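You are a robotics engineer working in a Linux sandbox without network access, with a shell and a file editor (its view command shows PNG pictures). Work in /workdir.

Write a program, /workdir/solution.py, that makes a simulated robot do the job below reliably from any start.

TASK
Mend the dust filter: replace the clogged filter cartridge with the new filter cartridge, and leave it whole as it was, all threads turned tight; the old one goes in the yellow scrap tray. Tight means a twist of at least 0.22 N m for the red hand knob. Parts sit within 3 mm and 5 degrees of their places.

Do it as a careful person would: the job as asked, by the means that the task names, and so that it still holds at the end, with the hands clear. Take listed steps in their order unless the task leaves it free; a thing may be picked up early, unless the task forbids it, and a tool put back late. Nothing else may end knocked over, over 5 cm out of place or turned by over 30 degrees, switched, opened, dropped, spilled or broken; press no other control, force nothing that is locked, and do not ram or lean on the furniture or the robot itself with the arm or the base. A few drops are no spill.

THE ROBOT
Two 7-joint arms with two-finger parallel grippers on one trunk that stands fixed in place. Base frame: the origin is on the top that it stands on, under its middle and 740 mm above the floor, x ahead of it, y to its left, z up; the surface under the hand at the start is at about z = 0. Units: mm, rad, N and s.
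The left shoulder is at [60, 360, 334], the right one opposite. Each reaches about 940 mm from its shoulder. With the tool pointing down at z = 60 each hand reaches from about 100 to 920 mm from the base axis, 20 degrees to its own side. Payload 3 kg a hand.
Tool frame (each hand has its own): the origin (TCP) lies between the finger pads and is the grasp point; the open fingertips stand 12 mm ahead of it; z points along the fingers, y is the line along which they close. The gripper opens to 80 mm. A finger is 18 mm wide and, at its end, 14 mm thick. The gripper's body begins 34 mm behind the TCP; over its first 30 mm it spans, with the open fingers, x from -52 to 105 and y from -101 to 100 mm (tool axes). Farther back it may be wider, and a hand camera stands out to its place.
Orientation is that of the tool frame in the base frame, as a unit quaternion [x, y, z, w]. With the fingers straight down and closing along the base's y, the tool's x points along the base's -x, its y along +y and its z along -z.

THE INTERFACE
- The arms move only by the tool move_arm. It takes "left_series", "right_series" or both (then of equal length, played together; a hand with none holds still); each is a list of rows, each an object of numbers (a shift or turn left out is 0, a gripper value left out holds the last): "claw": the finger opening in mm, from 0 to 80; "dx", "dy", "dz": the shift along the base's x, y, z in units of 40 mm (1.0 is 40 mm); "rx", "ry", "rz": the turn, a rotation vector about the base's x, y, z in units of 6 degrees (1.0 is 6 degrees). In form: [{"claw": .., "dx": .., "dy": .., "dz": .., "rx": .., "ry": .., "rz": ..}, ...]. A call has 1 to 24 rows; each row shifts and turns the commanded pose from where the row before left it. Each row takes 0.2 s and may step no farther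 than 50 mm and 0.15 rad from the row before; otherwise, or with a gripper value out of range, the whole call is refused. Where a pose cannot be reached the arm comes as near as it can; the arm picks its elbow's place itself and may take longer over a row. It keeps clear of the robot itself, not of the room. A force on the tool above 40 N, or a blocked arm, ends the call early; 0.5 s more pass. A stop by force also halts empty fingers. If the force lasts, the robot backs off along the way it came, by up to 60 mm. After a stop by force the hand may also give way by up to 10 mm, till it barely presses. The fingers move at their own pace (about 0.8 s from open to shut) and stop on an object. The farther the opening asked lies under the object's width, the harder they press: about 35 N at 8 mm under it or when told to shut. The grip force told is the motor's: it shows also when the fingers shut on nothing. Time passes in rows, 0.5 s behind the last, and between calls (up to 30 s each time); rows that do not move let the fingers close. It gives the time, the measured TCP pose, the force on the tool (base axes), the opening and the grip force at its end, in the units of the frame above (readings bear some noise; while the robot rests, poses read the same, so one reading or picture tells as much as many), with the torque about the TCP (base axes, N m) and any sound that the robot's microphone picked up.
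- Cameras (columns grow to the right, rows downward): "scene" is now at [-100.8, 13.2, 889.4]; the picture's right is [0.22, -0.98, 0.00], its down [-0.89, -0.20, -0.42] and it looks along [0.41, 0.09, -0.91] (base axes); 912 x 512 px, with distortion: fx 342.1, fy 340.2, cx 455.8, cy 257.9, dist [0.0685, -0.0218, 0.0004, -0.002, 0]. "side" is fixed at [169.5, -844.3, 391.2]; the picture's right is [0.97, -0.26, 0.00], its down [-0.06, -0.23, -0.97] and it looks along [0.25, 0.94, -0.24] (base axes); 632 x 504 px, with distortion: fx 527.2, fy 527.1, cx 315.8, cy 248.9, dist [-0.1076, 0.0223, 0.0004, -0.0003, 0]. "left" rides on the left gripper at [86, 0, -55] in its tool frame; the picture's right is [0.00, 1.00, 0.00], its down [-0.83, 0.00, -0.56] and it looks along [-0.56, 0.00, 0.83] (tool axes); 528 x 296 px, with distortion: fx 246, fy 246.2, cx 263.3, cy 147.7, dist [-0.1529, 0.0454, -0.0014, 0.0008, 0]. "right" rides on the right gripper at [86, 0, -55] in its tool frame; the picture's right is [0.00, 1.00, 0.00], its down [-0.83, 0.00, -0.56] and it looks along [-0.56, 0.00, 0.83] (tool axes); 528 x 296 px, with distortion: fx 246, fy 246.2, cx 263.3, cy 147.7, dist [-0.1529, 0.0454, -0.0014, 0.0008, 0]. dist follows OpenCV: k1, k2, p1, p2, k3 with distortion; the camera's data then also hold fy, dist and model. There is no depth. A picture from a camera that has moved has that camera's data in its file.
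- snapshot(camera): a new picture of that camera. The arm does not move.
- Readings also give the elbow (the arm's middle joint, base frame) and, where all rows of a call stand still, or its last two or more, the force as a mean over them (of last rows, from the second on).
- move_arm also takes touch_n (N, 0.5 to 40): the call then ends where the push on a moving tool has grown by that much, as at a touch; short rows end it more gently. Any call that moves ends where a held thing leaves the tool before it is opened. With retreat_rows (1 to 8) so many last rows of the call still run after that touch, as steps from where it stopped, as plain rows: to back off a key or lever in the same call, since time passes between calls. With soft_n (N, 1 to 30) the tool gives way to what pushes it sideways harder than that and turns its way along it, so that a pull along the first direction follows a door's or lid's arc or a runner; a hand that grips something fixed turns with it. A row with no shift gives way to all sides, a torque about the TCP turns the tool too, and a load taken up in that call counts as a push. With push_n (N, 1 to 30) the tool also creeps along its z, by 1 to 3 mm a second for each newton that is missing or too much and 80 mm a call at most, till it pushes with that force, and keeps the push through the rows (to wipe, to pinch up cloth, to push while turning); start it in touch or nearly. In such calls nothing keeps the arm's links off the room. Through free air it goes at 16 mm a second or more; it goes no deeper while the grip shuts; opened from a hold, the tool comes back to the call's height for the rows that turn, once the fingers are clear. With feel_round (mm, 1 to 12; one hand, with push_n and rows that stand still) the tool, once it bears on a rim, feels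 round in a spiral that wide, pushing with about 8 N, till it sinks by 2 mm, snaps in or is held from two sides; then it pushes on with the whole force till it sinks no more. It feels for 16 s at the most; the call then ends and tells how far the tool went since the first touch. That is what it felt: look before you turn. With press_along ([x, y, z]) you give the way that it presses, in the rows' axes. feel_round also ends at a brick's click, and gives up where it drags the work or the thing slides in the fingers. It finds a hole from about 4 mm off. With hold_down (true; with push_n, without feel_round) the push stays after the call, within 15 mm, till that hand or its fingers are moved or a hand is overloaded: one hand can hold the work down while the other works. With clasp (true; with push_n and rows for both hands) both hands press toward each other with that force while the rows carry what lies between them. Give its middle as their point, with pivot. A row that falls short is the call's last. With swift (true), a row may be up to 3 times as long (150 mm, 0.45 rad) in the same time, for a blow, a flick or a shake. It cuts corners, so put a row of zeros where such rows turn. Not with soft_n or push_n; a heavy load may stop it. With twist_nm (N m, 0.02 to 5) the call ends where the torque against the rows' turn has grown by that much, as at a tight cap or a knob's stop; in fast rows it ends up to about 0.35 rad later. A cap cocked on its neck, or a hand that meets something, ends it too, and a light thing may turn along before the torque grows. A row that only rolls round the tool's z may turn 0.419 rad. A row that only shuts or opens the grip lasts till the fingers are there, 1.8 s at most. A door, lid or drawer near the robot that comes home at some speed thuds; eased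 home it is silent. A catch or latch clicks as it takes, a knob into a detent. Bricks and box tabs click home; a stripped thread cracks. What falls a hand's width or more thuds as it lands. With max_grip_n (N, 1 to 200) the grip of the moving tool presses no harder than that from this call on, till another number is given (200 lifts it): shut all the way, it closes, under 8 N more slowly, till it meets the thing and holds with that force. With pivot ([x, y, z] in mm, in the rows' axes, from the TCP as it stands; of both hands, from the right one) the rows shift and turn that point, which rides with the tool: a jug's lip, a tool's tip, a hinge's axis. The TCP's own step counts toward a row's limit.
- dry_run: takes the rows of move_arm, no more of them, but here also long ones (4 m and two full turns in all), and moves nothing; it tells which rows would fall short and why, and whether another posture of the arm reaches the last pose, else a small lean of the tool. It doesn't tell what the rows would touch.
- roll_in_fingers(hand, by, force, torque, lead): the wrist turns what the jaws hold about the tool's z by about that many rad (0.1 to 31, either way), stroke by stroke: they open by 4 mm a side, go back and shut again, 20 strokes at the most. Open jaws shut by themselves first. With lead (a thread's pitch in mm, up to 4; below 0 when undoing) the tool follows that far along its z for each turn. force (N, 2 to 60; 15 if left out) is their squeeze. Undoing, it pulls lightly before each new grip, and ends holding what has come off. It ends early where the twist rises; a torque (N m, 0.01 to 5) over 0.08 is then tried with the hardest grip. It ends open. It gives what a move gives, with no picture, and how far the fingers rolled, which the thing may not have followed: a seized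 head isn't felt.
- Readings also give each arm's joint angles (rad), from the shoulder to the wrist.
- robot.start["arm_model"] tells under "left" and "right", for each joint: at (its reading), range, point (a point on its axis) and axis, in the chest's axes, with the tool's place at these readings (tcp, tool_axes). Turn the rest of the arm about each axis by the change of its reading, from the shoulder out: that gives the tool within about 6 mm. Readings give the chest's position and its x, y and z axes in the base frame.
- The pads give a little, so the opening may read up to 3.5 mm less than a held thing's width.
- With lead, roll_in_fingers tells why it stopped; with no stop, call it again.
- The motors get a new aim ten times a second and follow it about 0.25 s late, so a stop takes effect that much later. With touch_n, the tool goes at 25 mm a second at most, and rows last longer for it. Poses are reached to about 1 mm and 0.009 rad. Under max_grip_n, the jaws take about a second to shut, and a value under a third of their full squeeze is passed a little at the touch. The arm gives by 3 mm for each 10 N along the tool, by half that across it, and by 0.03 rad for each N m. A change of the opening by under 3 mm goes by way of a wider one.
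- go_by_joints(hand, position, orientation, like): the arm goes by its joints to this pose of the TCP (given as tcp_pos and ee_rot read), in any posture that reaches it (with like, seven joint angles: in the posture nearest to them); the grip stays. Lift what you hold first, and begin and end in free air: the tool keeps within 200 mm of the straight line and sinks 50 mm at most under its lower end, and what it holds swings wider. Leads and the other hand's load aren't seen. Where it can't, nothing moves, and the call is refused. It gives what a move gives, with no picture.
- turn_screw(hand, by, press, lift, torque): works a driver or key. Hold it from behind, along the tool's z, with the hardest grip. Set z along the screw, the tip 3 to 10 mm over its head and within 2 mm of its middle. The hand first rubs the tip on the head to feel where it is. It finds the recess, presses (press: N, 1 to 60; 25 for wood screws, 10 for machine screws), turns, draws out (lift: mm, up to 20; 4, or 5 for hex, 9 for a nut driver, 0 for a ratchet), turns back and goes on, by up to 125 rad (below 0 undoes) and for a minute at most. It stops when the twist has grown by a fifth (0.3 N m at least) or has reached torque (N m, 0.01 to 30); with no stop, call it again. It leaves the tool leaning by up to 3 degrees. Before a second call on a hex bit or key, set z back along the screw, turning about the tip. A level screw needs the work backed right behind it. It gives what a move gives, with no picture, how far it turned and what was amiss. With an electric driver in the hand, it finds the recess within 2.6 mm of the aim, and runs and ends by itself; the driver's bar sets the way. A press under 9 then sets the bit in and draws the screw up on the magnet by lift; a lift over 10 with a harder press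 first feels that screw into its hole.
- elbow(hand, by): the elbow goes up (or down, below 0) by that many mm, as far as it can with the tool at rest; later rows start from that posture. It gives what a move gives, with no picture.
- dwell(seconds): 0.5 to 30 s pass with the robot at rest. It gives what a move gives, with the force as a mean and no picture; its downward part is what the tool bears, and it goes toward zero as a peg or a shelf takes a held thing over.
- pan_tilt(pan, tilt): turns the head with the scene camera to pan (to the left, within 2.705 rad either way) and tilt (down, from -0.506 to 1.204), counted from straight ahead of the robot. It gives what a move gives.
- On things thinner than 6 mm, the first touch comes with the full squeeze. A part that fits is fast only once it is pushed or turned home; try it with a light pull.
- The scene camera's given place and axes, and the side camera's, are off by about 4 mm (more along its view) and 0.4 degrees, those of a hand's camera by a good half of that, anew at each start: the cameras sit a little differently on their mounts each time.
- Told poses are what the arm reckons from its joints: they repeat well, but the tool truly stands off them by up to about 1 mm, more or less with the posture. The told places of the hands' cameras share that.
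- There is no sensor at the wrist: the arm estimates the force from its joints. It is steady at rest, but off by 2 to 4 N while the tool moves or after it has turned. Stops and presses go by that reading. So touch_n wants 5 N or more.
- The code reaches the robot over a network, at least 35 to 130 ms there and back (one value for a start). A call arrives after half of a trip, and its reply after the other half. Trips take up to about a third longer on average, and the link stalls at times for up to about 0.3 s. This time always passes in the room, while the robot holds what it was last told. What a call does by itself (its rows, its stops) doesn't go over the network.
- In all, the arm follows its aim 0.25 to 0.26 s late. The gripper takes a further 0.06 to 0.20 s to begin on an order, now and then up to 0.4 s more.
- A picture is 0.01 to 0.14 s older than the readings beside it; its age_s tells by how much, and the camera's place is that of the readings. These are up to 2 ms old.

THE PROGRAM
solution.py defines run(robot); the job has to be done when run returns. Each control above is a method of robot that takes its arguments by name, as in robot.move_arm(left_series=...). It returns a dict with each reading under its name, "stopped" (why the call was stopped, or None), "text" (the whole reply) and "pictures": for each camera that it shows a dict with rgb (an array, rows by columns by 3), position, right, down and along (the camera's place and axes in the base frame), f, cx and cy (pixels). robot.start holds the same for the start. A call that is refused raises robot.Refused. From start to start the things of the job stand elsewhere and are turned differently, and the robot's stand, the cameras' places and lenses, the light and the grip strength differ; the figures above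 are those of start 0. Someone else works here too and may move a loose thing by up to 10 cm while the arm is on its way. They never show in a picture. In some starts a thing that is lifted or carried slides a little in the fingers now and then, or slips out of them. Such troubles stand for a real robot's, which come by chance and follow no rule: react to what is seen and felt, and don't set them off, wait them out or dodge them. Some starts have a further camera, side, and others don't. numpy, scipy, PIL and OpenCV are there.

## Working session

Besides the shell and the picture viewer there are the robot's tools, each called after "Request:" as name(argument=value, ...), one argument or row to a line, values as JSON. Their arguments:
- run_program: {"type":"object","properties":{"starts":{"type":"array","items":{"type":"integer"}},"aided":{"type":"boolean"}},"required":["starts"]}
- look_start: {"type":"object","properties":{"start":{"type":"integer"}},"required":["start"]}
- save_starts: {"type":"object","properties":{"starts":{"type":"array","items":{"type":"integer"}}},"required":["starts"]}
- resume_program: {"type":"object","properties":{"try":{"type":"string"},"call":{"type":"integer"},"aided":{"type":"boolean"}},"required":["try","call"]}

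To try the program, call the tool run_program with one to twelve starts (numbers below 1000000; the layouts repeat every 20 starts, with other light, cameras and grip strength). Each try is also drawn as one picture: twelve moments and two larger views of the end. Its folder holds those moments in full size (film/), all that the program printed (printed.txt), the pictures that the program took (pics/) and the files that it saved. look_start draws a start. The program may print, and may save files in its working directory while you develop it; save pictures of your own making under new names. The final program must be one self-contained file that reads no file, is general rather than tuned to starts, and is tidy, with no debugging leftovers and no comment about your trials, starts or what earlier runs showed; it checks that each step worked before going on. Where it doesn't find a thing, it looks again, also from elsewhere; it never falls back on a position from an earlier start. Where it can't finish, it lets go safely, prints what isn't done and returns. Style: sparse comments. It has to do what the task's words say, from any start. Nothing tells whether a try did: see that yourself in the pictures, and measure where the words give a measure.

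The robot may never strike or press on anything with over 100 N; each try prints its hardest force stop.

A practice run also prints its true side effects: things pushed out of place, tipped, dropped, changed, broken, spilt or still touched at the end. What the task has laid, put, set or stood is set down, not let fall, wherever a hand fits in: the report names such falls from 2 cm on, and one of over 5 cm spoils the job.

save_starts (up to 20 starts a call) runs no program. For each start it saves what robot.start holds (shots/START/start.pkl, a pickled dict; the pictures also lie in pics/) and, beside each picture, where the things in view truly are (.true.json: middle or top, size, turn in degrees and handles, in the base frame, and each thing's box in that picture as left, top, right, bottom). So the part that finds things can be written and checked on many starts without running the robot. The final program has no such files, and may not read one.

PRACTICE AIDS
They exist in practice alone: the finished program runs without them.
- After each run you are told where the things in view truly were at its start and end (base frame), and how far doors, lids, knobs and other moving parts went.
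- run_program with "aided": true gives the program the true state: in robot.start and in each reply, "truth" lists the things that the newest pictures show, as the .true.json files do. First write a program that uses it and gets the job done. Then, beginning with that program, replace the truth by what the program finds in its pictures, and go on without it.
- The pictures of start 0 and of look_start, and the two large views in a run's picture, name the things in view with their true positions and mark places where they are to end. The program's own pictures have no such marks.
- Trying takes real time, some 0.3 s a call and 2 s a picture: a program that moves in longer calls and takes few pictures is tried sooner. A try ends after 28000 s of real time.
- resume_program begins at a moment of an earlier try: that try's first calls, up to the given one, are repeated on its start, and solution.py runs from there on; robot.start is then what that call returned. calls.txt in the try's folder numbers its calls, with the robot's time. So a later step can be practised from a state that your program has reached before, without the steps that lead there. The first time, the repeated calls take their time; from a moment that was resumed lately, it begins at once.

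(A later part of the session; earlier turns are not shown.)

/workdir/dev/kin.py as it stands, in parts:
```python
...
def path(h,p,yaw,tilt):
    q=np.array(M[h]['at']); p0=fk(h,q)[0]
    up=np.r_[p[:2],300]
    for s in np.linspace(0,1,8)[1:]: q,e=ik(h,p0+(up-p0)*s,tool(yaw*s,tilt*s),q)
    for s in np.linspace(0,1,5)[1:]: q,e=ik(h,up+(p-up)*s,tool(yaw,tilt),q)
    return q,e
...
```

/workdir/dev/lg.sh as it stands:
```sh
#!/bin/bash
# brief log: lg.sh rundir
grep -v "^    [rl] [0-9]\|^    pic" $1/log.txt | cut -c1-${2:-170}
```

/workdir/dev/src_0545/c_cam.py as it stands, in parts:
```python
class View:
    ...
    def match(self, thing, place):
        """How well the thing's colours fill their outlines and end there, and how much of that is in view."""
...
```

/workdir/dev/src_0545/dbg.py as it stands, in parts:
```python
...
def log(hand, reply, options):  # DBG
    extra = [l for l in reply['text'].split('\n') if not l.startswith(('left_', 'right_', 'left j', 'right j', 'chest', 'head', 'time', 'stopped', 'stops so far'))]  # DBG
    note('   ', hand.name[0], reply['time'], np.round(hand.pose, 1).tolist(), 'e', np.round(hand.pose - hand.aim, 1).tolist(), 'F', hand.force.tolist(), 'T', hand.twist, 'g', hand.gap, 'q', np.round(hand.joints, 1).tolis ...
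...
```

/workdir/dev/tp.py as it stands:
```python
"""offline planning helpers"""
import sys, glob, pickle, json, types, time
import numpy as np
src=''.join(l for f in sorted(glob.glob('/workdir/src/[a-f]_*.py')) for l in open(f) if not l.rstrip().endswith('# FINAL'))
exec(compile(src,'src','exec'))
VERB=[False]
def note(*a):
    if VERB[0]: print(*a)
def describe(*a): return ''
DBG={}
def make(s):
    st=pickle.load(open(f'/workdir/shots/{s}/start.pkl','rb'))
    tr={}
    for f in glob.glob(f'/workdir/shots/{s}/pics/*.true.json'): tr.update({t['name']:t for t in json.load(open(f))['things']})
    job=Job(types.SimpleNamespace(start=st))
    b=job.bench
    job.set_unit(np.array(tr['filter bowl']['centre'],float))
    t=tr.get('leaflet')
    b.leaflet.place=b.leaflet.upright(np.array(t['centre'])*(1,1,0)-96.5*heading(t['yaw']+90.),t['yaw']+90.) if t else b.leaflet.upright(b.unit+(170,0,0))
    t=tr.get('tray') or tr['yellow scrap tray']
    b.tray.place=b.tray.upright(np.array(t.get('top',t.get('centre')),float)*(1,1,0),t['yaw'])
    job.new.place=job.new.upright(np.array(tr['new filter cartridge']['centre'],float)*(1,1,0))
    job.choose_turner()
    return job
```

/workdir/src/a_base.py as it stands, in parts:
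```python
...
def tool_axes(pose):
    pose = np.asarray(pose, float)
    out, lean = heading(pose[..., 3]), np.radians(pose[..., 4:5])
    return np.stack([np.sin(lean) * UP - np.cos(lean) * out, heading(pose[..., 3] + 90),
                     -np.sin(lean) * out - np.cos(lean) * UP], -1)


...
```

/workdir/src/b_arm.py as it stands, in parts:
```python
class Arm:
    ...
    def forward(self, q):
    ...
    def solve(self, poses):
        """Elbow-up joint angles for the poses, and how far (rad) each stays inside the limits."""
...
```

Request:
run_program(
  starts=[2,16],
  aided=true,
)

```text
start 2: the program ran to its end; ended at 312 s after 378 calls; force stops 0; side effects: none; picture: runs/036_start2/film.png
truly, at the start (base frame, mm): new filter cartridge middle [199.0, -266.0, 38.0], turned 57.0 degrees; filter bowl middle [227.0, -38.0, 94.0], turned -90.0 degrees; red hand knob middle [227.0, -39.0, 160.0], turned -90.0 degrees; clogged filter cartridge middle [227.0, -38.0, 78.0], turned -90.0 degrees; tray top [282.0, 290.0, 4.0], turned -51.0 degrees; leaflet middle [487.0, -158.0, 133.0], turned -87.0 degrees
truly, at the end (base frame, mm): new filter cartridge middle [227.0, -38.0, 78.0], turned 57.0 degrees; filter bowl middle [227.0, -38.0, 94.0], turned -87.0 degrees; red hand knob middle [-16.0, 88.0, 16.0], turned 85.0 degrees; clogged filter cartridge middle [282.0, 288.0, 42.0], turned -80.0 degrees; tray top [282.0, 290.0, 4.0], turned -51.0 degrees; yellow scrap tray middle [282.0, 290.0, 18.0], turned -51.0 degrees; leaflet middle [487.0, -158.0, 133.0], turned -87.0 degrees
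Trying again: the knob slipped out of the fingers (injected).
Stopped: no hand gets at the knob. Not done: screw the knob on and tighten it; clear the hands.

start 16: the program ran to its end; ended at 1084 s after 2450 calls; force stops 0; side effects: pressed on wallx- with the arm or base; picture: runs/036_start16/film.png
truly, at the start (base frame, mm): new filter cartridge middle [217.0, -249.0, 38.0], turned 114.0 degrees; filter bowl middle [327.0, 12.0, 94.0], turned -90.0 degrees; red hand knob middle [327.0, 11.0, 160.0], turned -90.0 degrees; clogged filter cartridge middle [327.0, 12.0, 78.0], turned -90.0 degrees; tray top [403.0, 328.0, 4.0], turned -63.0 degrees; leaflet middle [583.0, -77.0, 133.0], turned -98.0 degrees; yellow scrap tray middle [403.0, 328.0, 18.0], turned -63.0 degrees
truly, at the end (base frame, mm): new filter cartridge middle [327.0, 11.0, 78.0], turned 114.0 degrees; filter bowl middle [328.0, 12.0, 94.0], turned -90.0 degrees; red hand knob middle [-29.0, 88.0, 12.0], turned 126.0 degrees; clogged filter cartridge middle [405.0, 329.0, 42.0], turned -91.0 degrees; tray top [403.0, 328.0, 4.0], turned -63.0 degrees; yellow scrap tray middle [403.0, 328.0, 18.0], turned -63.0 degrees
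Trying again: the knob slipped out of the fingers (injected).
Trying again: the left hand did not get through.
Trying again: the left hand did not get through.
Trying again: the left hand did not get through.
Trying again: the left hand did not get through.
Trying again: the left hand did not get through.
Trying again: the left hand did not get through.
Trying again: the left hand did not get through.
Trying again: the left hand did not get through.
Trying again: the left hand did not get through.
Trying again: the left hand did not get through.
Trying again: the left hand did not get through.
Trying again: the left hand did not get through.
Trying again: the left hand did not get through.
Trying again: the left hand did not get through.
Trying again: the left hand did not get through.
Trying again: the left hand did not get through.
Stopped: it went wrong too often. Not done: screw the knob on and tighten it; clear the hands.
```

```bash
cd /workdir; dev/lg.sh runs/036_start2 170 | tail -22; echo ======; grep -n "drag\|RETRY\|INJECT" runs/036_start16/log.txt | cut -c1-160 | head -20; grep -n -A22 "  drag" runs/036_start16/log.txt | head -60 | cut -c1-330
```

```text
STEP clear the way 229.2
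STEP fit the new cartridge 229.2
  plan new cartridge 2.79 ('right', [198.0, -270.0, 64.0, 30.0, 55.0], [226.0, -38.0, 104.0, 30.0, 55.0])
  plan new cartridge 2.79 ('right', [198.0, -270.0, 64.0, 30.0, 55.0], [226.0, -38.0, 104.0, 30.0, 55.0])
  plan new cartridge 2.79 ('right', [198.0, -270.0, 64.0, 30.0, 55.0], [226.0, -38.0, 104.0, 30.0, 55.0])
  locate new cartridge [199.6, -265.7, 37.5] slant 0 spin 37 fit 0.89 ERR [0.6, 0.3, 0.0] tilt 0 dspin -19
  pinpoint new cartridge [199.6, -265.7, 37.5] slant 0 spin 37 fit 0.89 ERR [0.6, 0.3, 0.0] tilt 0 dspin -19
  load new cartridge [198.6, -266.2, 36.0] slant 0 spin 37 fit 0.84 ERR [-0.4, -0.2, -1.5] tilt 0 dspin -19 [-0.6  0.   1.8]
  load new cartridge [225.4, -38.8, 223.0] slant 0 spin 37 fit 0.83 ERR [-0.6, -0.8, -1.5] tilt 0 dspin -19 [-0.3 -0.2  2. ]
  seat new cartridge -0.4
  seated new cartridge [226.4, -38.9, 77.5] slant 0 spin 0 fit 0.77 ERR [-0.6, -0.9, 0.0] tilt 0 dspin 15
STEP put the bowl back 258.1
  plan bowl 3.9 ('right', [126.0, 81.0, 108.0, 0.0, 30.0], [226.0, -38.0, 148.0, 0.0, 30.0])
  plan bowl 3.9 ('right', [126.0, 81.0, 108.0, 0.0, 30.0], [226.0, -38.0, 148.0, 0.0, 30.0])
  plan bowl 3.9 ('right', [126.0, 81.0, 108.0, 0.0, 30.0], [226.0, -38.0, 148.0, 0.0, 30.0])
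  locate bowl [125.8, 80.5, 54.0] slant 0 spin 17 fit 0.69 ERR [-0.2, -0.5, 0.0] tilt 0 dspin 35
  pinpoint bowl [126.2, 80.6, 54.0] slant 0 spin 17 fit 0.69 ERR [0.2, -0.4, 0.0] tilt 0 dspin 35
  load bowl [125.1, 80.5, 56.3] slant 0 spin 17 fit 0.62 ERR [-0.9, -0.5, 2.3] tilt 0 dspin 35 [ 2.2 -0.1 -1.4]
  load bowl [225.8, -37.9, 242.4] slant 0 spin 17 fit 0.69 ERR [-1.2, 0.1, 1.4] tilt 0 dspin 35 [ 1.3  0.4 -1. ]
  seat bowl 2.5
  seated bowl [226.9, -38.5, 94.0] slant 0 spin 0 fit 0.70 ERR [-0.1, -0.5, 0.0] tilt 0 dspin 15
STEP screw the knob on and tighten it 284.9
======
87:INJECT drop knob [-19.  92.  46.  40.  25.] [327.  12.   0.]
90:RETRY the knob slipped out of the fingers (injected) 155.5 23.3
223:  drag knob True rank 71 left [ -33.   90.   34. -216.   62.] [-22.  39.   0.]
225:RETRY the left hand did not get through 290.6 309.1
251:  drag knob True rank 98 left [ -34.   90.   34. -217.   62.] [-39.  22.   0.]
253:RETRY the left hand did not get through 336.3 358.0
280:  drag knob True rank 108 left [ -33.   90.   34. -217.   62.] [-45.   0.   0.]
282:RETRY the left hand did not get through 386.0 406.8
310:  drag knob True rank 119 left [ -33.   90.   34. -217.   62.] [-39. -23.   0.]
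312:RETRY the left hand did not get through 437.2 459.6
340:  drag knob True rank 116 left [ -33.   90.   34. -217.   62.] [-22.  39.   0.]
342:RETRY the left hand did not get through 488.3 511.4
368:  drag knob True rank 115 left [ -34.   90.   34. -217.   62.] [-39.  22.   0.]
370:RETRY the left hand did not get through 539.7 562.9
397:  drag knob True rank 120 left [ -33.   90.   34. -217.   62.] [-45.   0.   0.]
399:RETRY the left hand did not get through 592.1 616.2
425:  drag knob True rank 135 left [ -34.   90.   34. -217.   62.] [-39. -23.   0.]
427:RETRY the left hand did not get through 644.6 669.7
455:  drag knob True rank 121 left [ -33.   90.   34. -216.   62.] [-22.  39.   0.]
457:RETRY the left hand did not get through 699.3 722.8
223:  drag knob True rank 71 left [ -33.   90.   34. -216.   62.] [-22.  39.   0.]
224-    l 309.1 [57.2, 174.6, 330.5, -152.4, 54.1] e [115.0, 66.5, 229.7, 64.1, -7.9] F [0.3, -0.3, -4.1] T -0.46 g 79.7 q [1.3, -1.0, 0.8, 2.8, -0.2, 1.7, -1.0]  stopped in row 23 (left hand): the arm was blocked (upper arm on something outside); the c ['the left upper arm leant on something, up to 61 N', 'hardest press of base
225-RETRY the left hand did not get through 290.6 309.1
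226-    l 311.8 [329.8, 200.0, 399.8, 0.0, 33.9] e [0.0, 0.0, 0.0, 0.0, 0.0] F [0.2, -1.2, -1.2] T -0.1 g 79.7 q [0.4, -0.4, 0.0, 2.3, 0.2, 1.8, 0.4] {'swing': [-0.0, -0.0, 0.0, 0.0, 0.0, -0.0, -0.0]}  ['hardest press of base, trunk or arm so far: 46 N']
227-    l 312.7 [330.3, 200.1, 399.8, 0.1, 34.0] e [0.3, 0.1, -0.2, 0.1, -0.0] F [0.3, 0.0, -1.2] T -0.06 g 79.7 q [0.4, -0.4, 0.0, 2.3, 0.2, 1.8, 0.4]   ['hardest press of base, trunk or arm so far: 46 N']
228-    pic 28 left survey
229-    r 314.3 [330.2, -199.6, 400.3, 0.0, 34.0] e [0.0, 0.0, 0.0, 0.0, 0.0] F [0.4, 0.5, 1.9] T 0.09 g 80.0 q [0.4, -0.4, 0.0, 2.3, 0.2, 1.8, 0.4] {'swing': [-0.0, 0.0, 0.0, -0.0, 0.0, 0.0, -0.0]}  ['hardest press of base, trunk or arm so far: 46 N']
230-    r 315.2 [330.2, -200.1, 400.5, -0.2, 34.0] e [0.2, -0.1, 0.5, -0.2, -0.0] F [0.2, 0.8, 1.6] T 0.02 g 80.0 q [0.4, -0.4, 0.0, 2.3, 0.2, 1.8, 0.4]   ['hardest press of base, trunk or arm so far: 46 N']
231-    pic 29 right survey
232-  sighted knob [-33.1, 88.6, 12.0] slant 0 spin 46 fit 0.49 ERR [-4.7, 1.4, 0.0] tilt 0 dspin -7
233-    l 318.5 [329.9, 380.7, 399.9, 0.2, 34.0] e [0.0, 0.0, 0.0, 0.0, 0.0] F [1.0, -1.9, -0.5] T -0.19 g 79.7 q [-0.0, -0.5, -0.0, 2.4, -0.0, 1.9, -0.0] {'swing': [0.0, 0.0, -0.0, 0.0, 0.0, -0.0, 0.0]}  ['hardest press of base, trunk or arm so far: 46 N']
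234-    l 319.4 [330.1, 379.4, 399.5, -0.0, 34.0] e [0.1, -0.6, -0.5, -0.0, -0.0] F [0.9, -0.4, -1.4] T -0.12 g 79.7 q [-0.0, -0.5, 0.0, 2.4, -0.0, 1.9, -0.0]   ['hardest press of base, trunk or arm so far: 46 N']
235-    r 321.4 [222.7, 142.1, 299.4, 12.2, 50.1] e [0.0, 0.0, 0.0, 0.0, 0.0] F [0.2, 0.6, 1.9] T 0.08 g 80.0 q [1.0, 0.3, 0.0, 1.8, 0.6, 1.7, 0.7] {'swing': [-0.0, 0.0, 0.0, -0.0, -0.0, 0.0, -0.0]}  ['hardest press of base, trunk or arm so far: 46 N']
236-    r 322.5 [224.5, 141.2, 232.3, 11.5, 50.3] e [1.1, -0.7, 0.5, -0.3, 0.3] F [-0.1, 0.7, 1.2] T 0.11 g 80.0 q [1.0, 0.4, 0.0, 1.8, 0.6, 1.6, 0.6]   ['hardest press of base, trunk or arm so far: 46 N']
237-    pic 30 right inspect knob
238-    r 323.7 [224.3, 141.3, 300.9, 11.4, 49.9] e [0.8, -0.6, 0.9, -0.4, -0.1] F [0.4, 1.3, 1.7] T 0.11 g 80.0 q [1.0, 0.3, 0.0, 1.8, 0.6, 1.7, 0.7]   ['hardest press of base, trunk or arm so far: 46 N']
239-    r 325.5 [110.6, 72.4, 321.6, -6.3, 25.2] e [0.0, 0.0, 0.0, 0.0, 0.0] F [0.3, 0.7, 1.5] T 0.09 g 80.0 q [1.2, -0.3, 0.0, 2.4, 0.5, 1.1, 1.2] {'swing': [-0.1, -0.0, 0.0, -0.0, 0.0, 0.0, -0.0]}  ['hardest press of base, trunk or arm so far: 46 N']
240-    r 326.5 [111.0, 72.8, 322.5, -6.2, 24.6] e [0.5, -0.0, 0.5, 0.0, -0.4] F [-0.1, 1.0, 1.4] T 0.17 g 80.0 q [1.2, -0.3, 0.1, 2.4, 0.5, 1.1, 1.2]   ['hardest press of base, trunk or arm so far: 46 N']
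241-    pic 31 right inspect knob
242-    r 328.3 [205.8, -19.7, 299.8, -24.3, 50.1] e [0.0, 0.0, 0.0, 0.0, 0.0] F [-0.6, 0.2, 0.3] T -0.03 g 80.0 q [0.8, -0.3, 0.0, 2.6, 0.8, 1.4, 0.8] {'swing': [-0.0, 0.0, 0.0, -0.0, 0.0, 0.0, -0.0]}  ['hardest press of base, trunk or arm so far: 46 N']
243-    r 329.6 [205.5, -18.4, 231.4, -24.1, 49.8] e [-0.2, 0.7, -0.4, 0.1, -0.2] F [0.2, 0.5, 2.3] T -0.02 g 80.0 q [0.8, -0.2, 0.0, 2.6, 0.9, 1.2, 0.7]   ['hardest press of base, trunk or arm so far: 46 N']
244-    pic 32 right inspect knob
245-  stance knob [-31.7, 88.5, 12.0] slant 0 spin 53 fit 0.79 ERR [-3.3, 1.3, 0.0] tilt 0 dspin 0
--
251:  drag knob True rank 98 left [ -34.   90.   34. -217.   62.] [-39.  22.   0.]
252-    l 358.0 [58.5, 191.3, 330.5, -150.9, 53.9] e [117.1, 82.8, 229.7, 65.7, -8.1] F [0.9, 0.0, -3.4] T -0.47 g 79.7 q [1.3, -1.0, 0.8, 2.8, -0.1, 1.7, -1.0]  stopped in row 23 (left hand): the arm was blocked (upper arm on something outside); the c ['the left upper arm leant on something, up to 57 N', 'hardest press of base,
253-RETRY the left hand did not get through 336.3 358.0
254-    l 360.6 [330.0, 200.5, 399.5, 0.2, 34.3] e [0.0, 0.0, 0.0, 0.0, 0.0] F [0.3, -0.5, -0.6] T -0.1 g 79.7 q [0.4, -0.4, 0.0, 2.3, 0.2, 1.8, 0.4] {'swing': [-0.0, 0.0, 0.0, -0.0, 0.0, 0.0, -0.0]}  ['the left upper arm leant on something, up to 14 N', 'hardest press of base, trunk or arm so far: 46 N']
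255-    l 361.5 [329.7, 199.8, 400.3, 0.1, 33.7] e [-0.3, -0.2, 0.3, 0.1, -0.3] F [0.3, -1.1, -1.2] T -0.19 g 79.7 q [0.4, -0.4, 0.0, 2.3, 0.2, 1.8, 0.4]   ['hardest press of base, trunk or arm so far: 46 N']
256-    pic 33 left survey
257-    r 363.1 [330.5, -200.1, 399.9, 0.2, 34.0] e [0.0, 0.0, 0.0, 0.0, 0.0] F [0.3, 0.8, 1.9] T 0.13 g 80.0 q [0.4, -0.4, 0.0, 2.3, 0.2, 1.8, 0.4] {'swing': [-0.0, 0.0, 0.0, -0.0, -0.0, 0.0, -0.0]}  ['hardest press of base, trunk or arm so far: 46 N']
258-    r 364.0 [329.5, -200.0, 399.8, -0.3, 34.1] e [-0.5, 0.0, -0.2, -0.3, 0.1] F [-0.1, 1.4, 1.9] T 0.09 g 80.0 q [0.4, -0.4, 0.0, 2.3, 0.2, 1.8, 0.4]   ['hardest press of base, trunk or arm so far: 46 N']
259-    pic 34 right survey
260-  sighted knob [-27.3, 86.8, 16.0] slant 44 spin -138 fit 0.45 ERR [1.1, -0.4, 4.0] tilt 0 dspin 23
261-    l 366.8 [330.1, 380.8, 399.5, 0.2, 34.1] e [0.0, 0.0, 0.0, 0.0, 0.0] F [1.3, -0.3, -1.1] T -0.27 g 79.7 q [-0.1, -0.5, 0.0, 2.4, -0.0, 1.9, -0.1] {'swing': [-0.0, 0.0, -0.0, -0.0, 0.0, -0.0, -0.0]}  ['hardest press of base, trunk or arm so far: 46 N']
262-    l 367.8 [330.2, 379.4, 400.3, 0.0, 34.1] e [0.2, -0.6, 0.3, 0.0, 0.1] F [1.2, 0.8, -1.0] T -0.2 g 79.7 q [-0.1, -0.5, 0.0, 2.4, -0.0, 1.9, -0.0]   ['hardest press of base, trunk or arm so far: 46 N']
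263-    r 369.8 [162.0, 124.5, 299.8, 11.1, 50.0] e [0.0, 0.0, 0.0, 0.0, 0.0] F [0.6, 0.8, 1.7] T 0.13 g 80.0 q [1.1, 0.2, 0.0, 2.0, 0.6, 1.6, 0.7] {'swing': [-0.0, 0.0, 0.0, -0.0, -0.0, -0.0, 0.0]}  ['hardest press of base, trunk or arm so far: 46 N']
264-    r 371.3 [162.7, 123.2, 178.0, 10.9, 50.0] e [0.5, -0.6, 0.0, -0.1, 0.0] F [0.8, 1.4, 1.2] T 0.19 g 80.0 q [1.1, 0.4, 0.0, 2.0, 0.7, 1.4, 0.6]   ['hardest press of base, trunk or arm so far: 46 N']
265-    pic 35 right inspect knob
266-    r 372.7 [162.3, 122.5, 300.3, 11.1, 49.7] e [0.1, -1.3, 0.3, -0.0, -0.3] F [0.0, 2.0, 2.3] T 0.31 g 80.0 q [1.0, 0.2, 0.1, 2.0, 0.6, 1.6, 0.7]   ['hardest press of base, trunk or arm so far: 46 N']
267-    r 374.3 [78.4, 73.4, 299.7, -6.9, 24.9] e [0.0, 0.0, 0.0, 0.0, 0.0] F [0.2, 1.4, 1.2] T -0.01 g 80.0 q [1.3, -0.3, 0.1, 2.5, 0.5, 1.0, 1.2] {'swing': [-0.1, 0.0, 0.1, -0.0, 0.0, 0.0, -0.0]}  ['hardest press of base, trunk or arm so far: 46 N']
268-    r 375.4 [78.7, 74.2, 245.0, -6.9, 25.1] e [0.3, 0.3, 0.6, 0.1, 0.1] F [-0.9, 0.7, 2.2] T 0.09 g 80.0 q [1.3, -0.2, 0.1, 2.5, 0.6, 0.9, 1.1]   ['hardest press of base, trunk or arm so far: 46 N']
269-    pic 36 right inspect knob
270-    r 376.5 [78.4, 74.3, 300.1, -6.8, 24.9] e [-0.0, 0.4, 0.1, 0.2, -0.1] F [-0.4, 1.5, 2.2] T 0.06 g 80.0 q [1.3, -0.3, 0.1, 2.5, 0.5, 1.0, 1.2]   ['hardest press of base, trunk or arm so far: 46 N']
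271-    r 377.9 [148.1, 5.7, 300.4, -24.9, 50.0] e [0.0, 0.0, 0.0, 0.0, 0.0] F [-1.1, 1.5, 0.0] T -0.01 g 80.0 q [0.9, -0.4, 0.0, 2.7, 0.9, 1.3, 0.9] {'swing': [-0.0, 0.0, 0.0, -0.0, 0.0, 0.0, -0.0]}  ['hardest press of base, trunk or arm so far: 46 N']
272-    r 379.4 [147.9, 4.7, 177.8, -25.0, 50.1] e [0.1, -0.7, -0.2, -0.1, 0.1] F [-1.4, -0.1, 1.3] T -0.08 g 80.0 q [1.0, -0.1, 0.1, 2.7, 1.1, 1.0, 0.6]   ['hardest press of base, trunk or arm so far: 46 N']
273-    pic 37 right inspect knob
--
280:  drag knob True rank 108 left [ -33.   90.   34. -217.   62.] [-45.   0.   0.]
281-    l 406.8 [58.3, 174.8, 330.5, -152.6, 54.1] e [116.3, 66.8, 229.7, 63.9, -7.9] F [0.6, 0.2, -4.5] T -0.45 g 79.7 q [1.3, -1.0, 0.8, 2.8, -0.2, 1.7, -1.0]  stopped in row 23 (left hand): the arm was blocked (upper arm on something outside); the c ['the left upper arm leant on something, up to 64 N', 'hardest press of base,
282-RETRY the left hand did not get through 386.0 406.8
283-    l 409.5 [329.9, 200.2, 399.9, 0.0, 34.0] e [0.0, 0.0, 0.0, 0.0, 0.0] F [-0.3, -0.8, -1.0] T -0.12 g 79.7 q [0.4, -0.4, 0.0, 2.3, 0.2, 1.8, 0.4] {'swing': [-0.0, 0.0, 0.0, -0.0, 0.0, 0.0, -0.0]}  ['hardest press of base, trunk or arm so far: 48 N']
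284-    l 410.5 [329.7, 200.2, 399.7, -0.1, 34.1] e [-0.3, 0.2, -0.3, -0.1, 0.1] F [0.2, -0.3, -1.7] T -0.12 g 79.7 q [0.4, -0.4, 0.0, 2.3, 0.2, 1.8, 0.4]   ['hardest press of base, trunk or arm so far: 48 N']
285-    pic 38 left survey
286-    r 412.0 [330.2, -199.7, 399.8, 0.3, 33.8] e [0.0, 0.0, 0.0, 0.0, 0.0] F [0.1, 0.3, 1.1] T 0.06 g 80.0 q [0.4, -0.4, 0.0, 2.3, 0.2, 1.8, 0.4] {'swing': [-0.0, 0.0, 0.0, -0.0, -0.0, -0.0, -0.0]}  ['hardest press of base, trunk or arm so far: 48 N']
287-    r 413.0 [330.2, -200.1, 399.9, -0.3, 34.1] e [0.2, -0.1, -0.1, -0.3, 0.1] F [0.1, 0.0, 0.6] T -0.01 g 80.0 q [0.4, -0.4, 0.0, 2.3, 0.2, 1.8, 0.4]   ['hardest press of base, trunk or arm so far: 48 N']
288-    pic 39 right survey
289-  sighted knob [-31.4, 85.0, 16.0] slant 44 spin 147 fit 0.57 ERR [-3.0, -2.1, 4.0] tilt 0 dspin 21
290-    l 416.0 [330.1, 380.1, 400.5, 0.1, 34.0] e [0.0, 0.0, 0.0, 0.0, 0.0] F [1.9, -1.8, -1.5] T -0.32 g 79.7 q [-0.1, -0.5, -0.0, 2.4, -0.0, 1.9, -0.1] {'swing': [0.0, 0.0, -0.0, -0.0, 0.0, 0.0, -0.0]}  ['hardest press of base, trunk or arm so far: 48 N']
291-    l 416.9 [329.9, 379.9, 399.0, 0.0, 34.1] e [-0.1, -0.1, -1.0, 0.0, 0.1] F [2.3, -0.6, -0.9] T -0.22 g 79.7 q [-0.0, -0.5, 0.0, 2.4, -0.0, 1.9, -0.0]   ['hardest press of base, trunk or arm so far: 48 N']
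```

View /workdir/runs/036_start16/film.png

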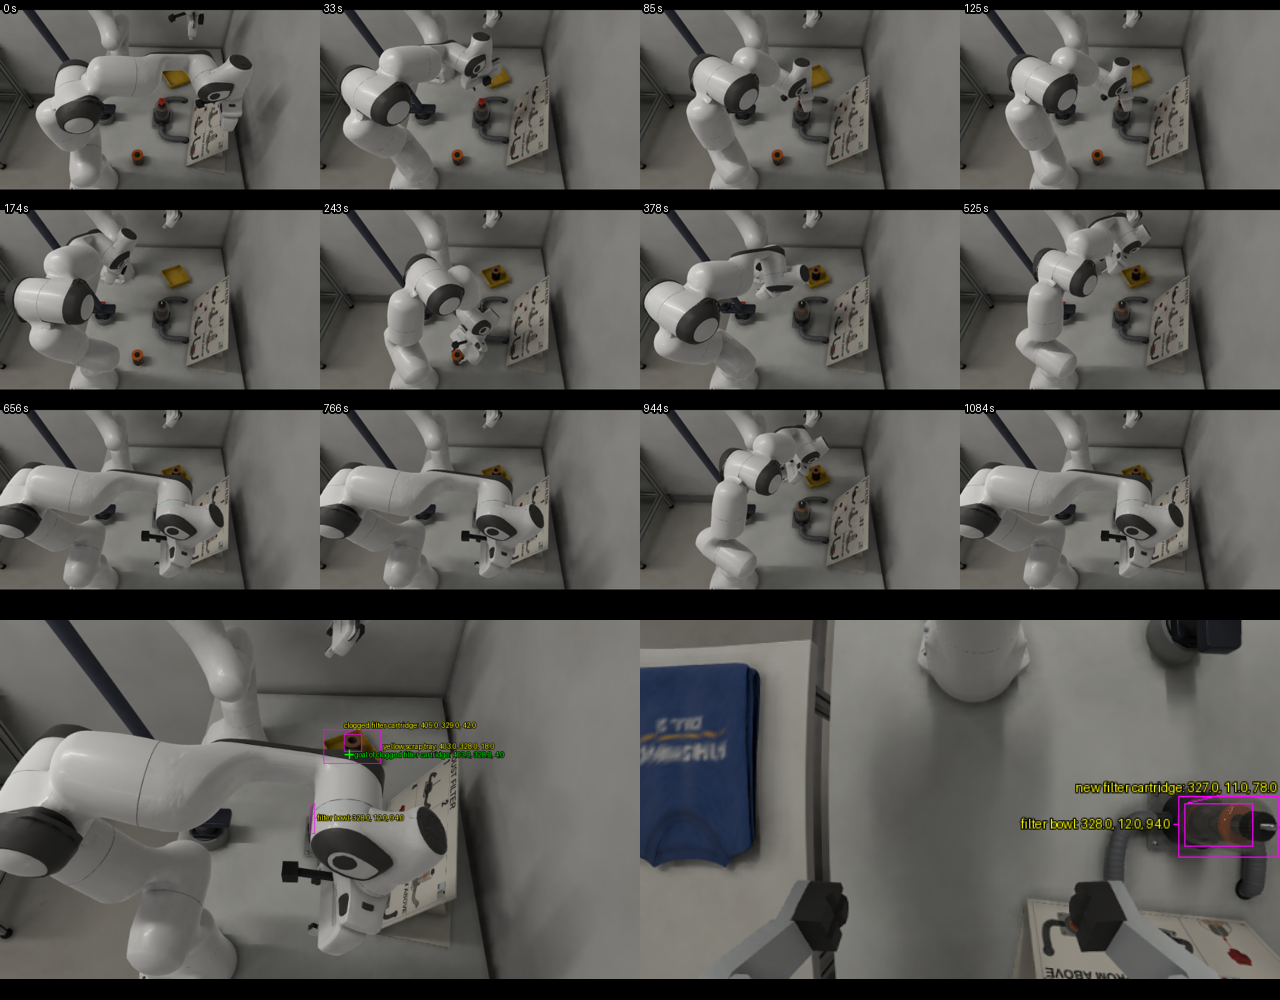

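```bash
cd /workdir; cat > /tmp/a.py <<'E'
import sys; sys.path.insert(0,'dev')
from tp import *
np.set_printoptions(precision=2,suppress=True,linewidth=150)
def follow(arm,q,way,gain,home,W=None):
    q=np.array(q,float)[None]
    W=np.ones(7) if W is None else np.array(W,float)
    for pose in way:
        goal=tool_axes(pose[None])
        for it in range(3):
            tcp,axes,points,joints=arm.forward(q)
            twist=Rotation.from_matrix(goal@axes.transpose(0,2,1)).as_rotvec()
            e=np.c_[(pose[:3]-tcp)/300,twist][0]
            J=np.concatenate([np.cross(joints,tcp[:,None]-points)/300,joints],2)[0].T
            Ji=(W[:,None]*J.T)@np.linalg.inv((J*W)@J.T+1e-4*np.eye(6))
            wish=gain*(home-q[0])*(it==0)
            q=np.clip(q+wish+Ji@(e-J@wish),arm.low-[0,0,0,0,0,2,0],arm.high)
    return q[0]
job=make(16); h=job.hands[1]
print('range',h.arm.low,h.arm.high,'home',h.arm.home)
cases=[(h.arm.solve(h.rest)[0][0],h.rest,np.array([57.2,174.6,330.5,-152.4,54.1]),[1.3,-1.0,0.8,2.8,-0.2,1.7,-1.0]),
 (np.array([0.2,0.2,0.1,2.8,0.7,0.9,0.1]),np.array([243,237,45,28,46.]),np.array([346.8,200.3,44.5,-126.7,-6.5]),[-0.4,0.3,0.7,2.9,-0.5,0.1,-1.4])]
for q0,a,b,real in cases:
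    way=np.linspace(a,b,44)
    print('real',real,'model',h.arm.solve(b)[0][0])
    for g in (0,0.01,0.03,0.1):
        print(g,follow(h.arm,q0,way,g,h.arm.home), follow(h.arm,q0,way,g,(h.arm.low+h.arm.high)/2))
E
python3 /tmp/a.py; python3 - <<'E'
import re,glob,ast
import numpy as np
rows=[]
for f in sorted(glob.glob('/workdir/runs/03[245]_*/log.txt')+glob.glob('/workdir/runs/029_*/log.txt')):
    best={}
    for l in open(f):
        m=re.match(r'    ([rl]) ([\d.]+) (\[.*?\]) e .* q (\[.*?\])',l)
        if m:
            q=ast.literal_eval(m[4])
            if abs(q[2])>best.get(m[1],(0,))[0]: best[m[1]]=(abs(q[2]),m[2],m[3],q)
    for k,v in best.items(): rows.append((v[0],f.split('/')[-2],k,*v[1:]))
rows.sort(reverse=True)
for r in rows[:16]: print(r)
print(np.percentile([r[0] for r in rows if r[2]=='l'],[50,90]),np.percentile([r[0] for r in rows if r[2]=='r'],[50,90]))
E
```

```text
range [-2.86 -1.73 -2.86  0.1  -2.86 -0.3  -3.65] [2.86 1.73 2.86 3.04 2.86 3.12 2.08] home [ 0.16 -0.46  0.1   2.26  0.05  1.35  0.25]
real [1.3, -1.0, 0.8, 2.8, -0.2, 1.7, -1.0] model [ 2.13 -0.67  0.01  2.76 -0.44  1.89 -0.48]
0 [ 1.29 -0.95  0.79  2.8  -0.15  1.7  -1.01] [ 1.29 -0.95  0.79  2.8  -0.15  1.7  -1.01]
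0.01 [ 1.34 -0.91  0.74  2.79 -0.18  1.71 -0.96] [ 1.28 -0.96  0.8   2.8  -0.15  1.7  -1.02]
0.03 [ 1.4  -0.87  0.69  2.79 -0.21  1.72 -0.91] [ 1.29 -0.96  0.79  2.8  -0.15  1.7  -1.01]
0.1 [ 1.46 -0.84  0.63  2.79 -0.24  1.74 -0.86] [ 1.32 -0.93  0.76  2.8  -0.17  1.71 -0.98]
real [-0.4, 0.3, 0.7, 2.9, -0.5, 0.1, -1.4] model [ 0.6   0.18  0.02  2.85  0.77  0.16 -2.35]
0 [-0.36  0.25  0.66  2.88 -0.46  0.11 -1.47] [-0.36  0.25  0.66  2.88 -0.46  0.11 -1.47]
0.01 [-0.38  0.26  0.66  2.88 -0.49  0.11 -1.45] [-0.36  0.26  0.66  2.88 -0.46  0.11 -1.47]
0.03 [-0.4   0.27  0.68  2.87 -0.53  0.12 -1.42] [-0.36  0.26  0.66  2.88 -0.47  0.11 -1.46]
0.1 [-0.42  0.27  0.69  2.87 -0.58  0.12 -1.38] [-0.35  0.25  0.65  2.88 -0.44  0.11 -1.48]
(1.9, '035_start9', 'r', '1120.8', '[147.8, -107.0, 108.5, 191.8, -60.0]', [2.5, -0.9, -1.9, 2.6, -0.2, 1.2, -2.2])
(1.6, '035_start14', 'l', '345.1', '[371.8, 184.3, 127.0, -165.0, -15.8]', [-1.3, 0.4, 1.6, 2.7, -0.3, 0.7, -2.2])
(1.3, '035_start13', 'r', '509.1', '[365.4, -347.9, 109.2, 175.7, -28.0]', [1.3, 0.1, -1.3, 2.7, 0.2, 0.9, -3.2])
(0.9, '035_start7', 'r', '562.2', '[366.6, -347.3, 153.8, 168.5, -27.9]', [0.9, -0.2, -0.9, 2.7, -0.0, 1.0, -2.9])
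(0.9, '029_start69', 'r', '143.1', '[186.0, 11.9, 204.0, 41.0, 0.2]', [0.4, -0.4, 0.9, 2.7, 0.4, 0.7, 0.2])
(0.8, '035_start18', 'r', '492.1', '[331.1, -240.5, 209.7, 60.1, 43.9]', [-0.2, -0.2, 0.8, 2.6, -0.2, 1.4, -0.4])
(0.7, '035_start7', 'l', '529.0', '[257.2, -165.8, 299.5, -267.3, -0.0]', [0.5, 0.1, 0.7, 2.1, -0.1, 1.0, -3.4])
(0.7, '035_start3', 'r', '392.3', '[135.6, -70.6, 258.1, 3.1, -0.1]', [0.7, -0.9, 0.7, 2.9, 0.6, 1.1, 0.8])
(0.7, '035_start2', 'r', '548.5', '[226.5, -38.1, 148.2, -9.9, 29.6]', [0.3, -0.1, 0.7, 2.7, 0.7, 0.9, 0.6])
(0.7, '035_start14', 'r', '32.1', '[278.3, -88.4, 206.8, -56.9, -0.2]', [0.3, -0.5, 0.7, 2.8, 0.4, 0.8, 1.6])
(0.7, '034_start98', 'r', '269.3', '[110.9, -39.6, 244.1, 8.8, 0.2]', [0.8, -0.7, 0.7, 2.9, 0.5, 0.9, 0.9])
(0.7, '034_start97', 'r', '139.4', '[186.6, 12.4, 109.3, 139.1, -0.3]', [0.5, 0.0, 0.7, 2.8, -0.1, 0.4, -1.1])
(0.7, '034_start94', 'r', '34.0', '[276.6, -91.2, 207.0, -57.2, -0.2]', [0.3, -0.5, 0.7, 2.8, 0.4, 0.8, 1.6])
(0.7, '034_start89', 'r', '147.6', '[187.4, 12.1, 89.7, 39.2, 0.4]', [0.4, 0.1, 0.7, 2.7, -0.3, 0.3, 0.8])
(0.7, '032_start83', 'r', '34.0', '[275.0, -88.6, 206.6, -56.9, -0.2]', [0.3, -0.5, 0.7, 2.8, 0.4, 0.8, 1.6])
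(0.7, '032_start80', 'r', '147.1', '[186.3, 12.5, 88.9, 41.5, 0.3]', [0.5, 0.1, 0.7, 2.7, -0.3, 0.3, 0.7])
[0.3  0.45] [0.6  0.75]
```

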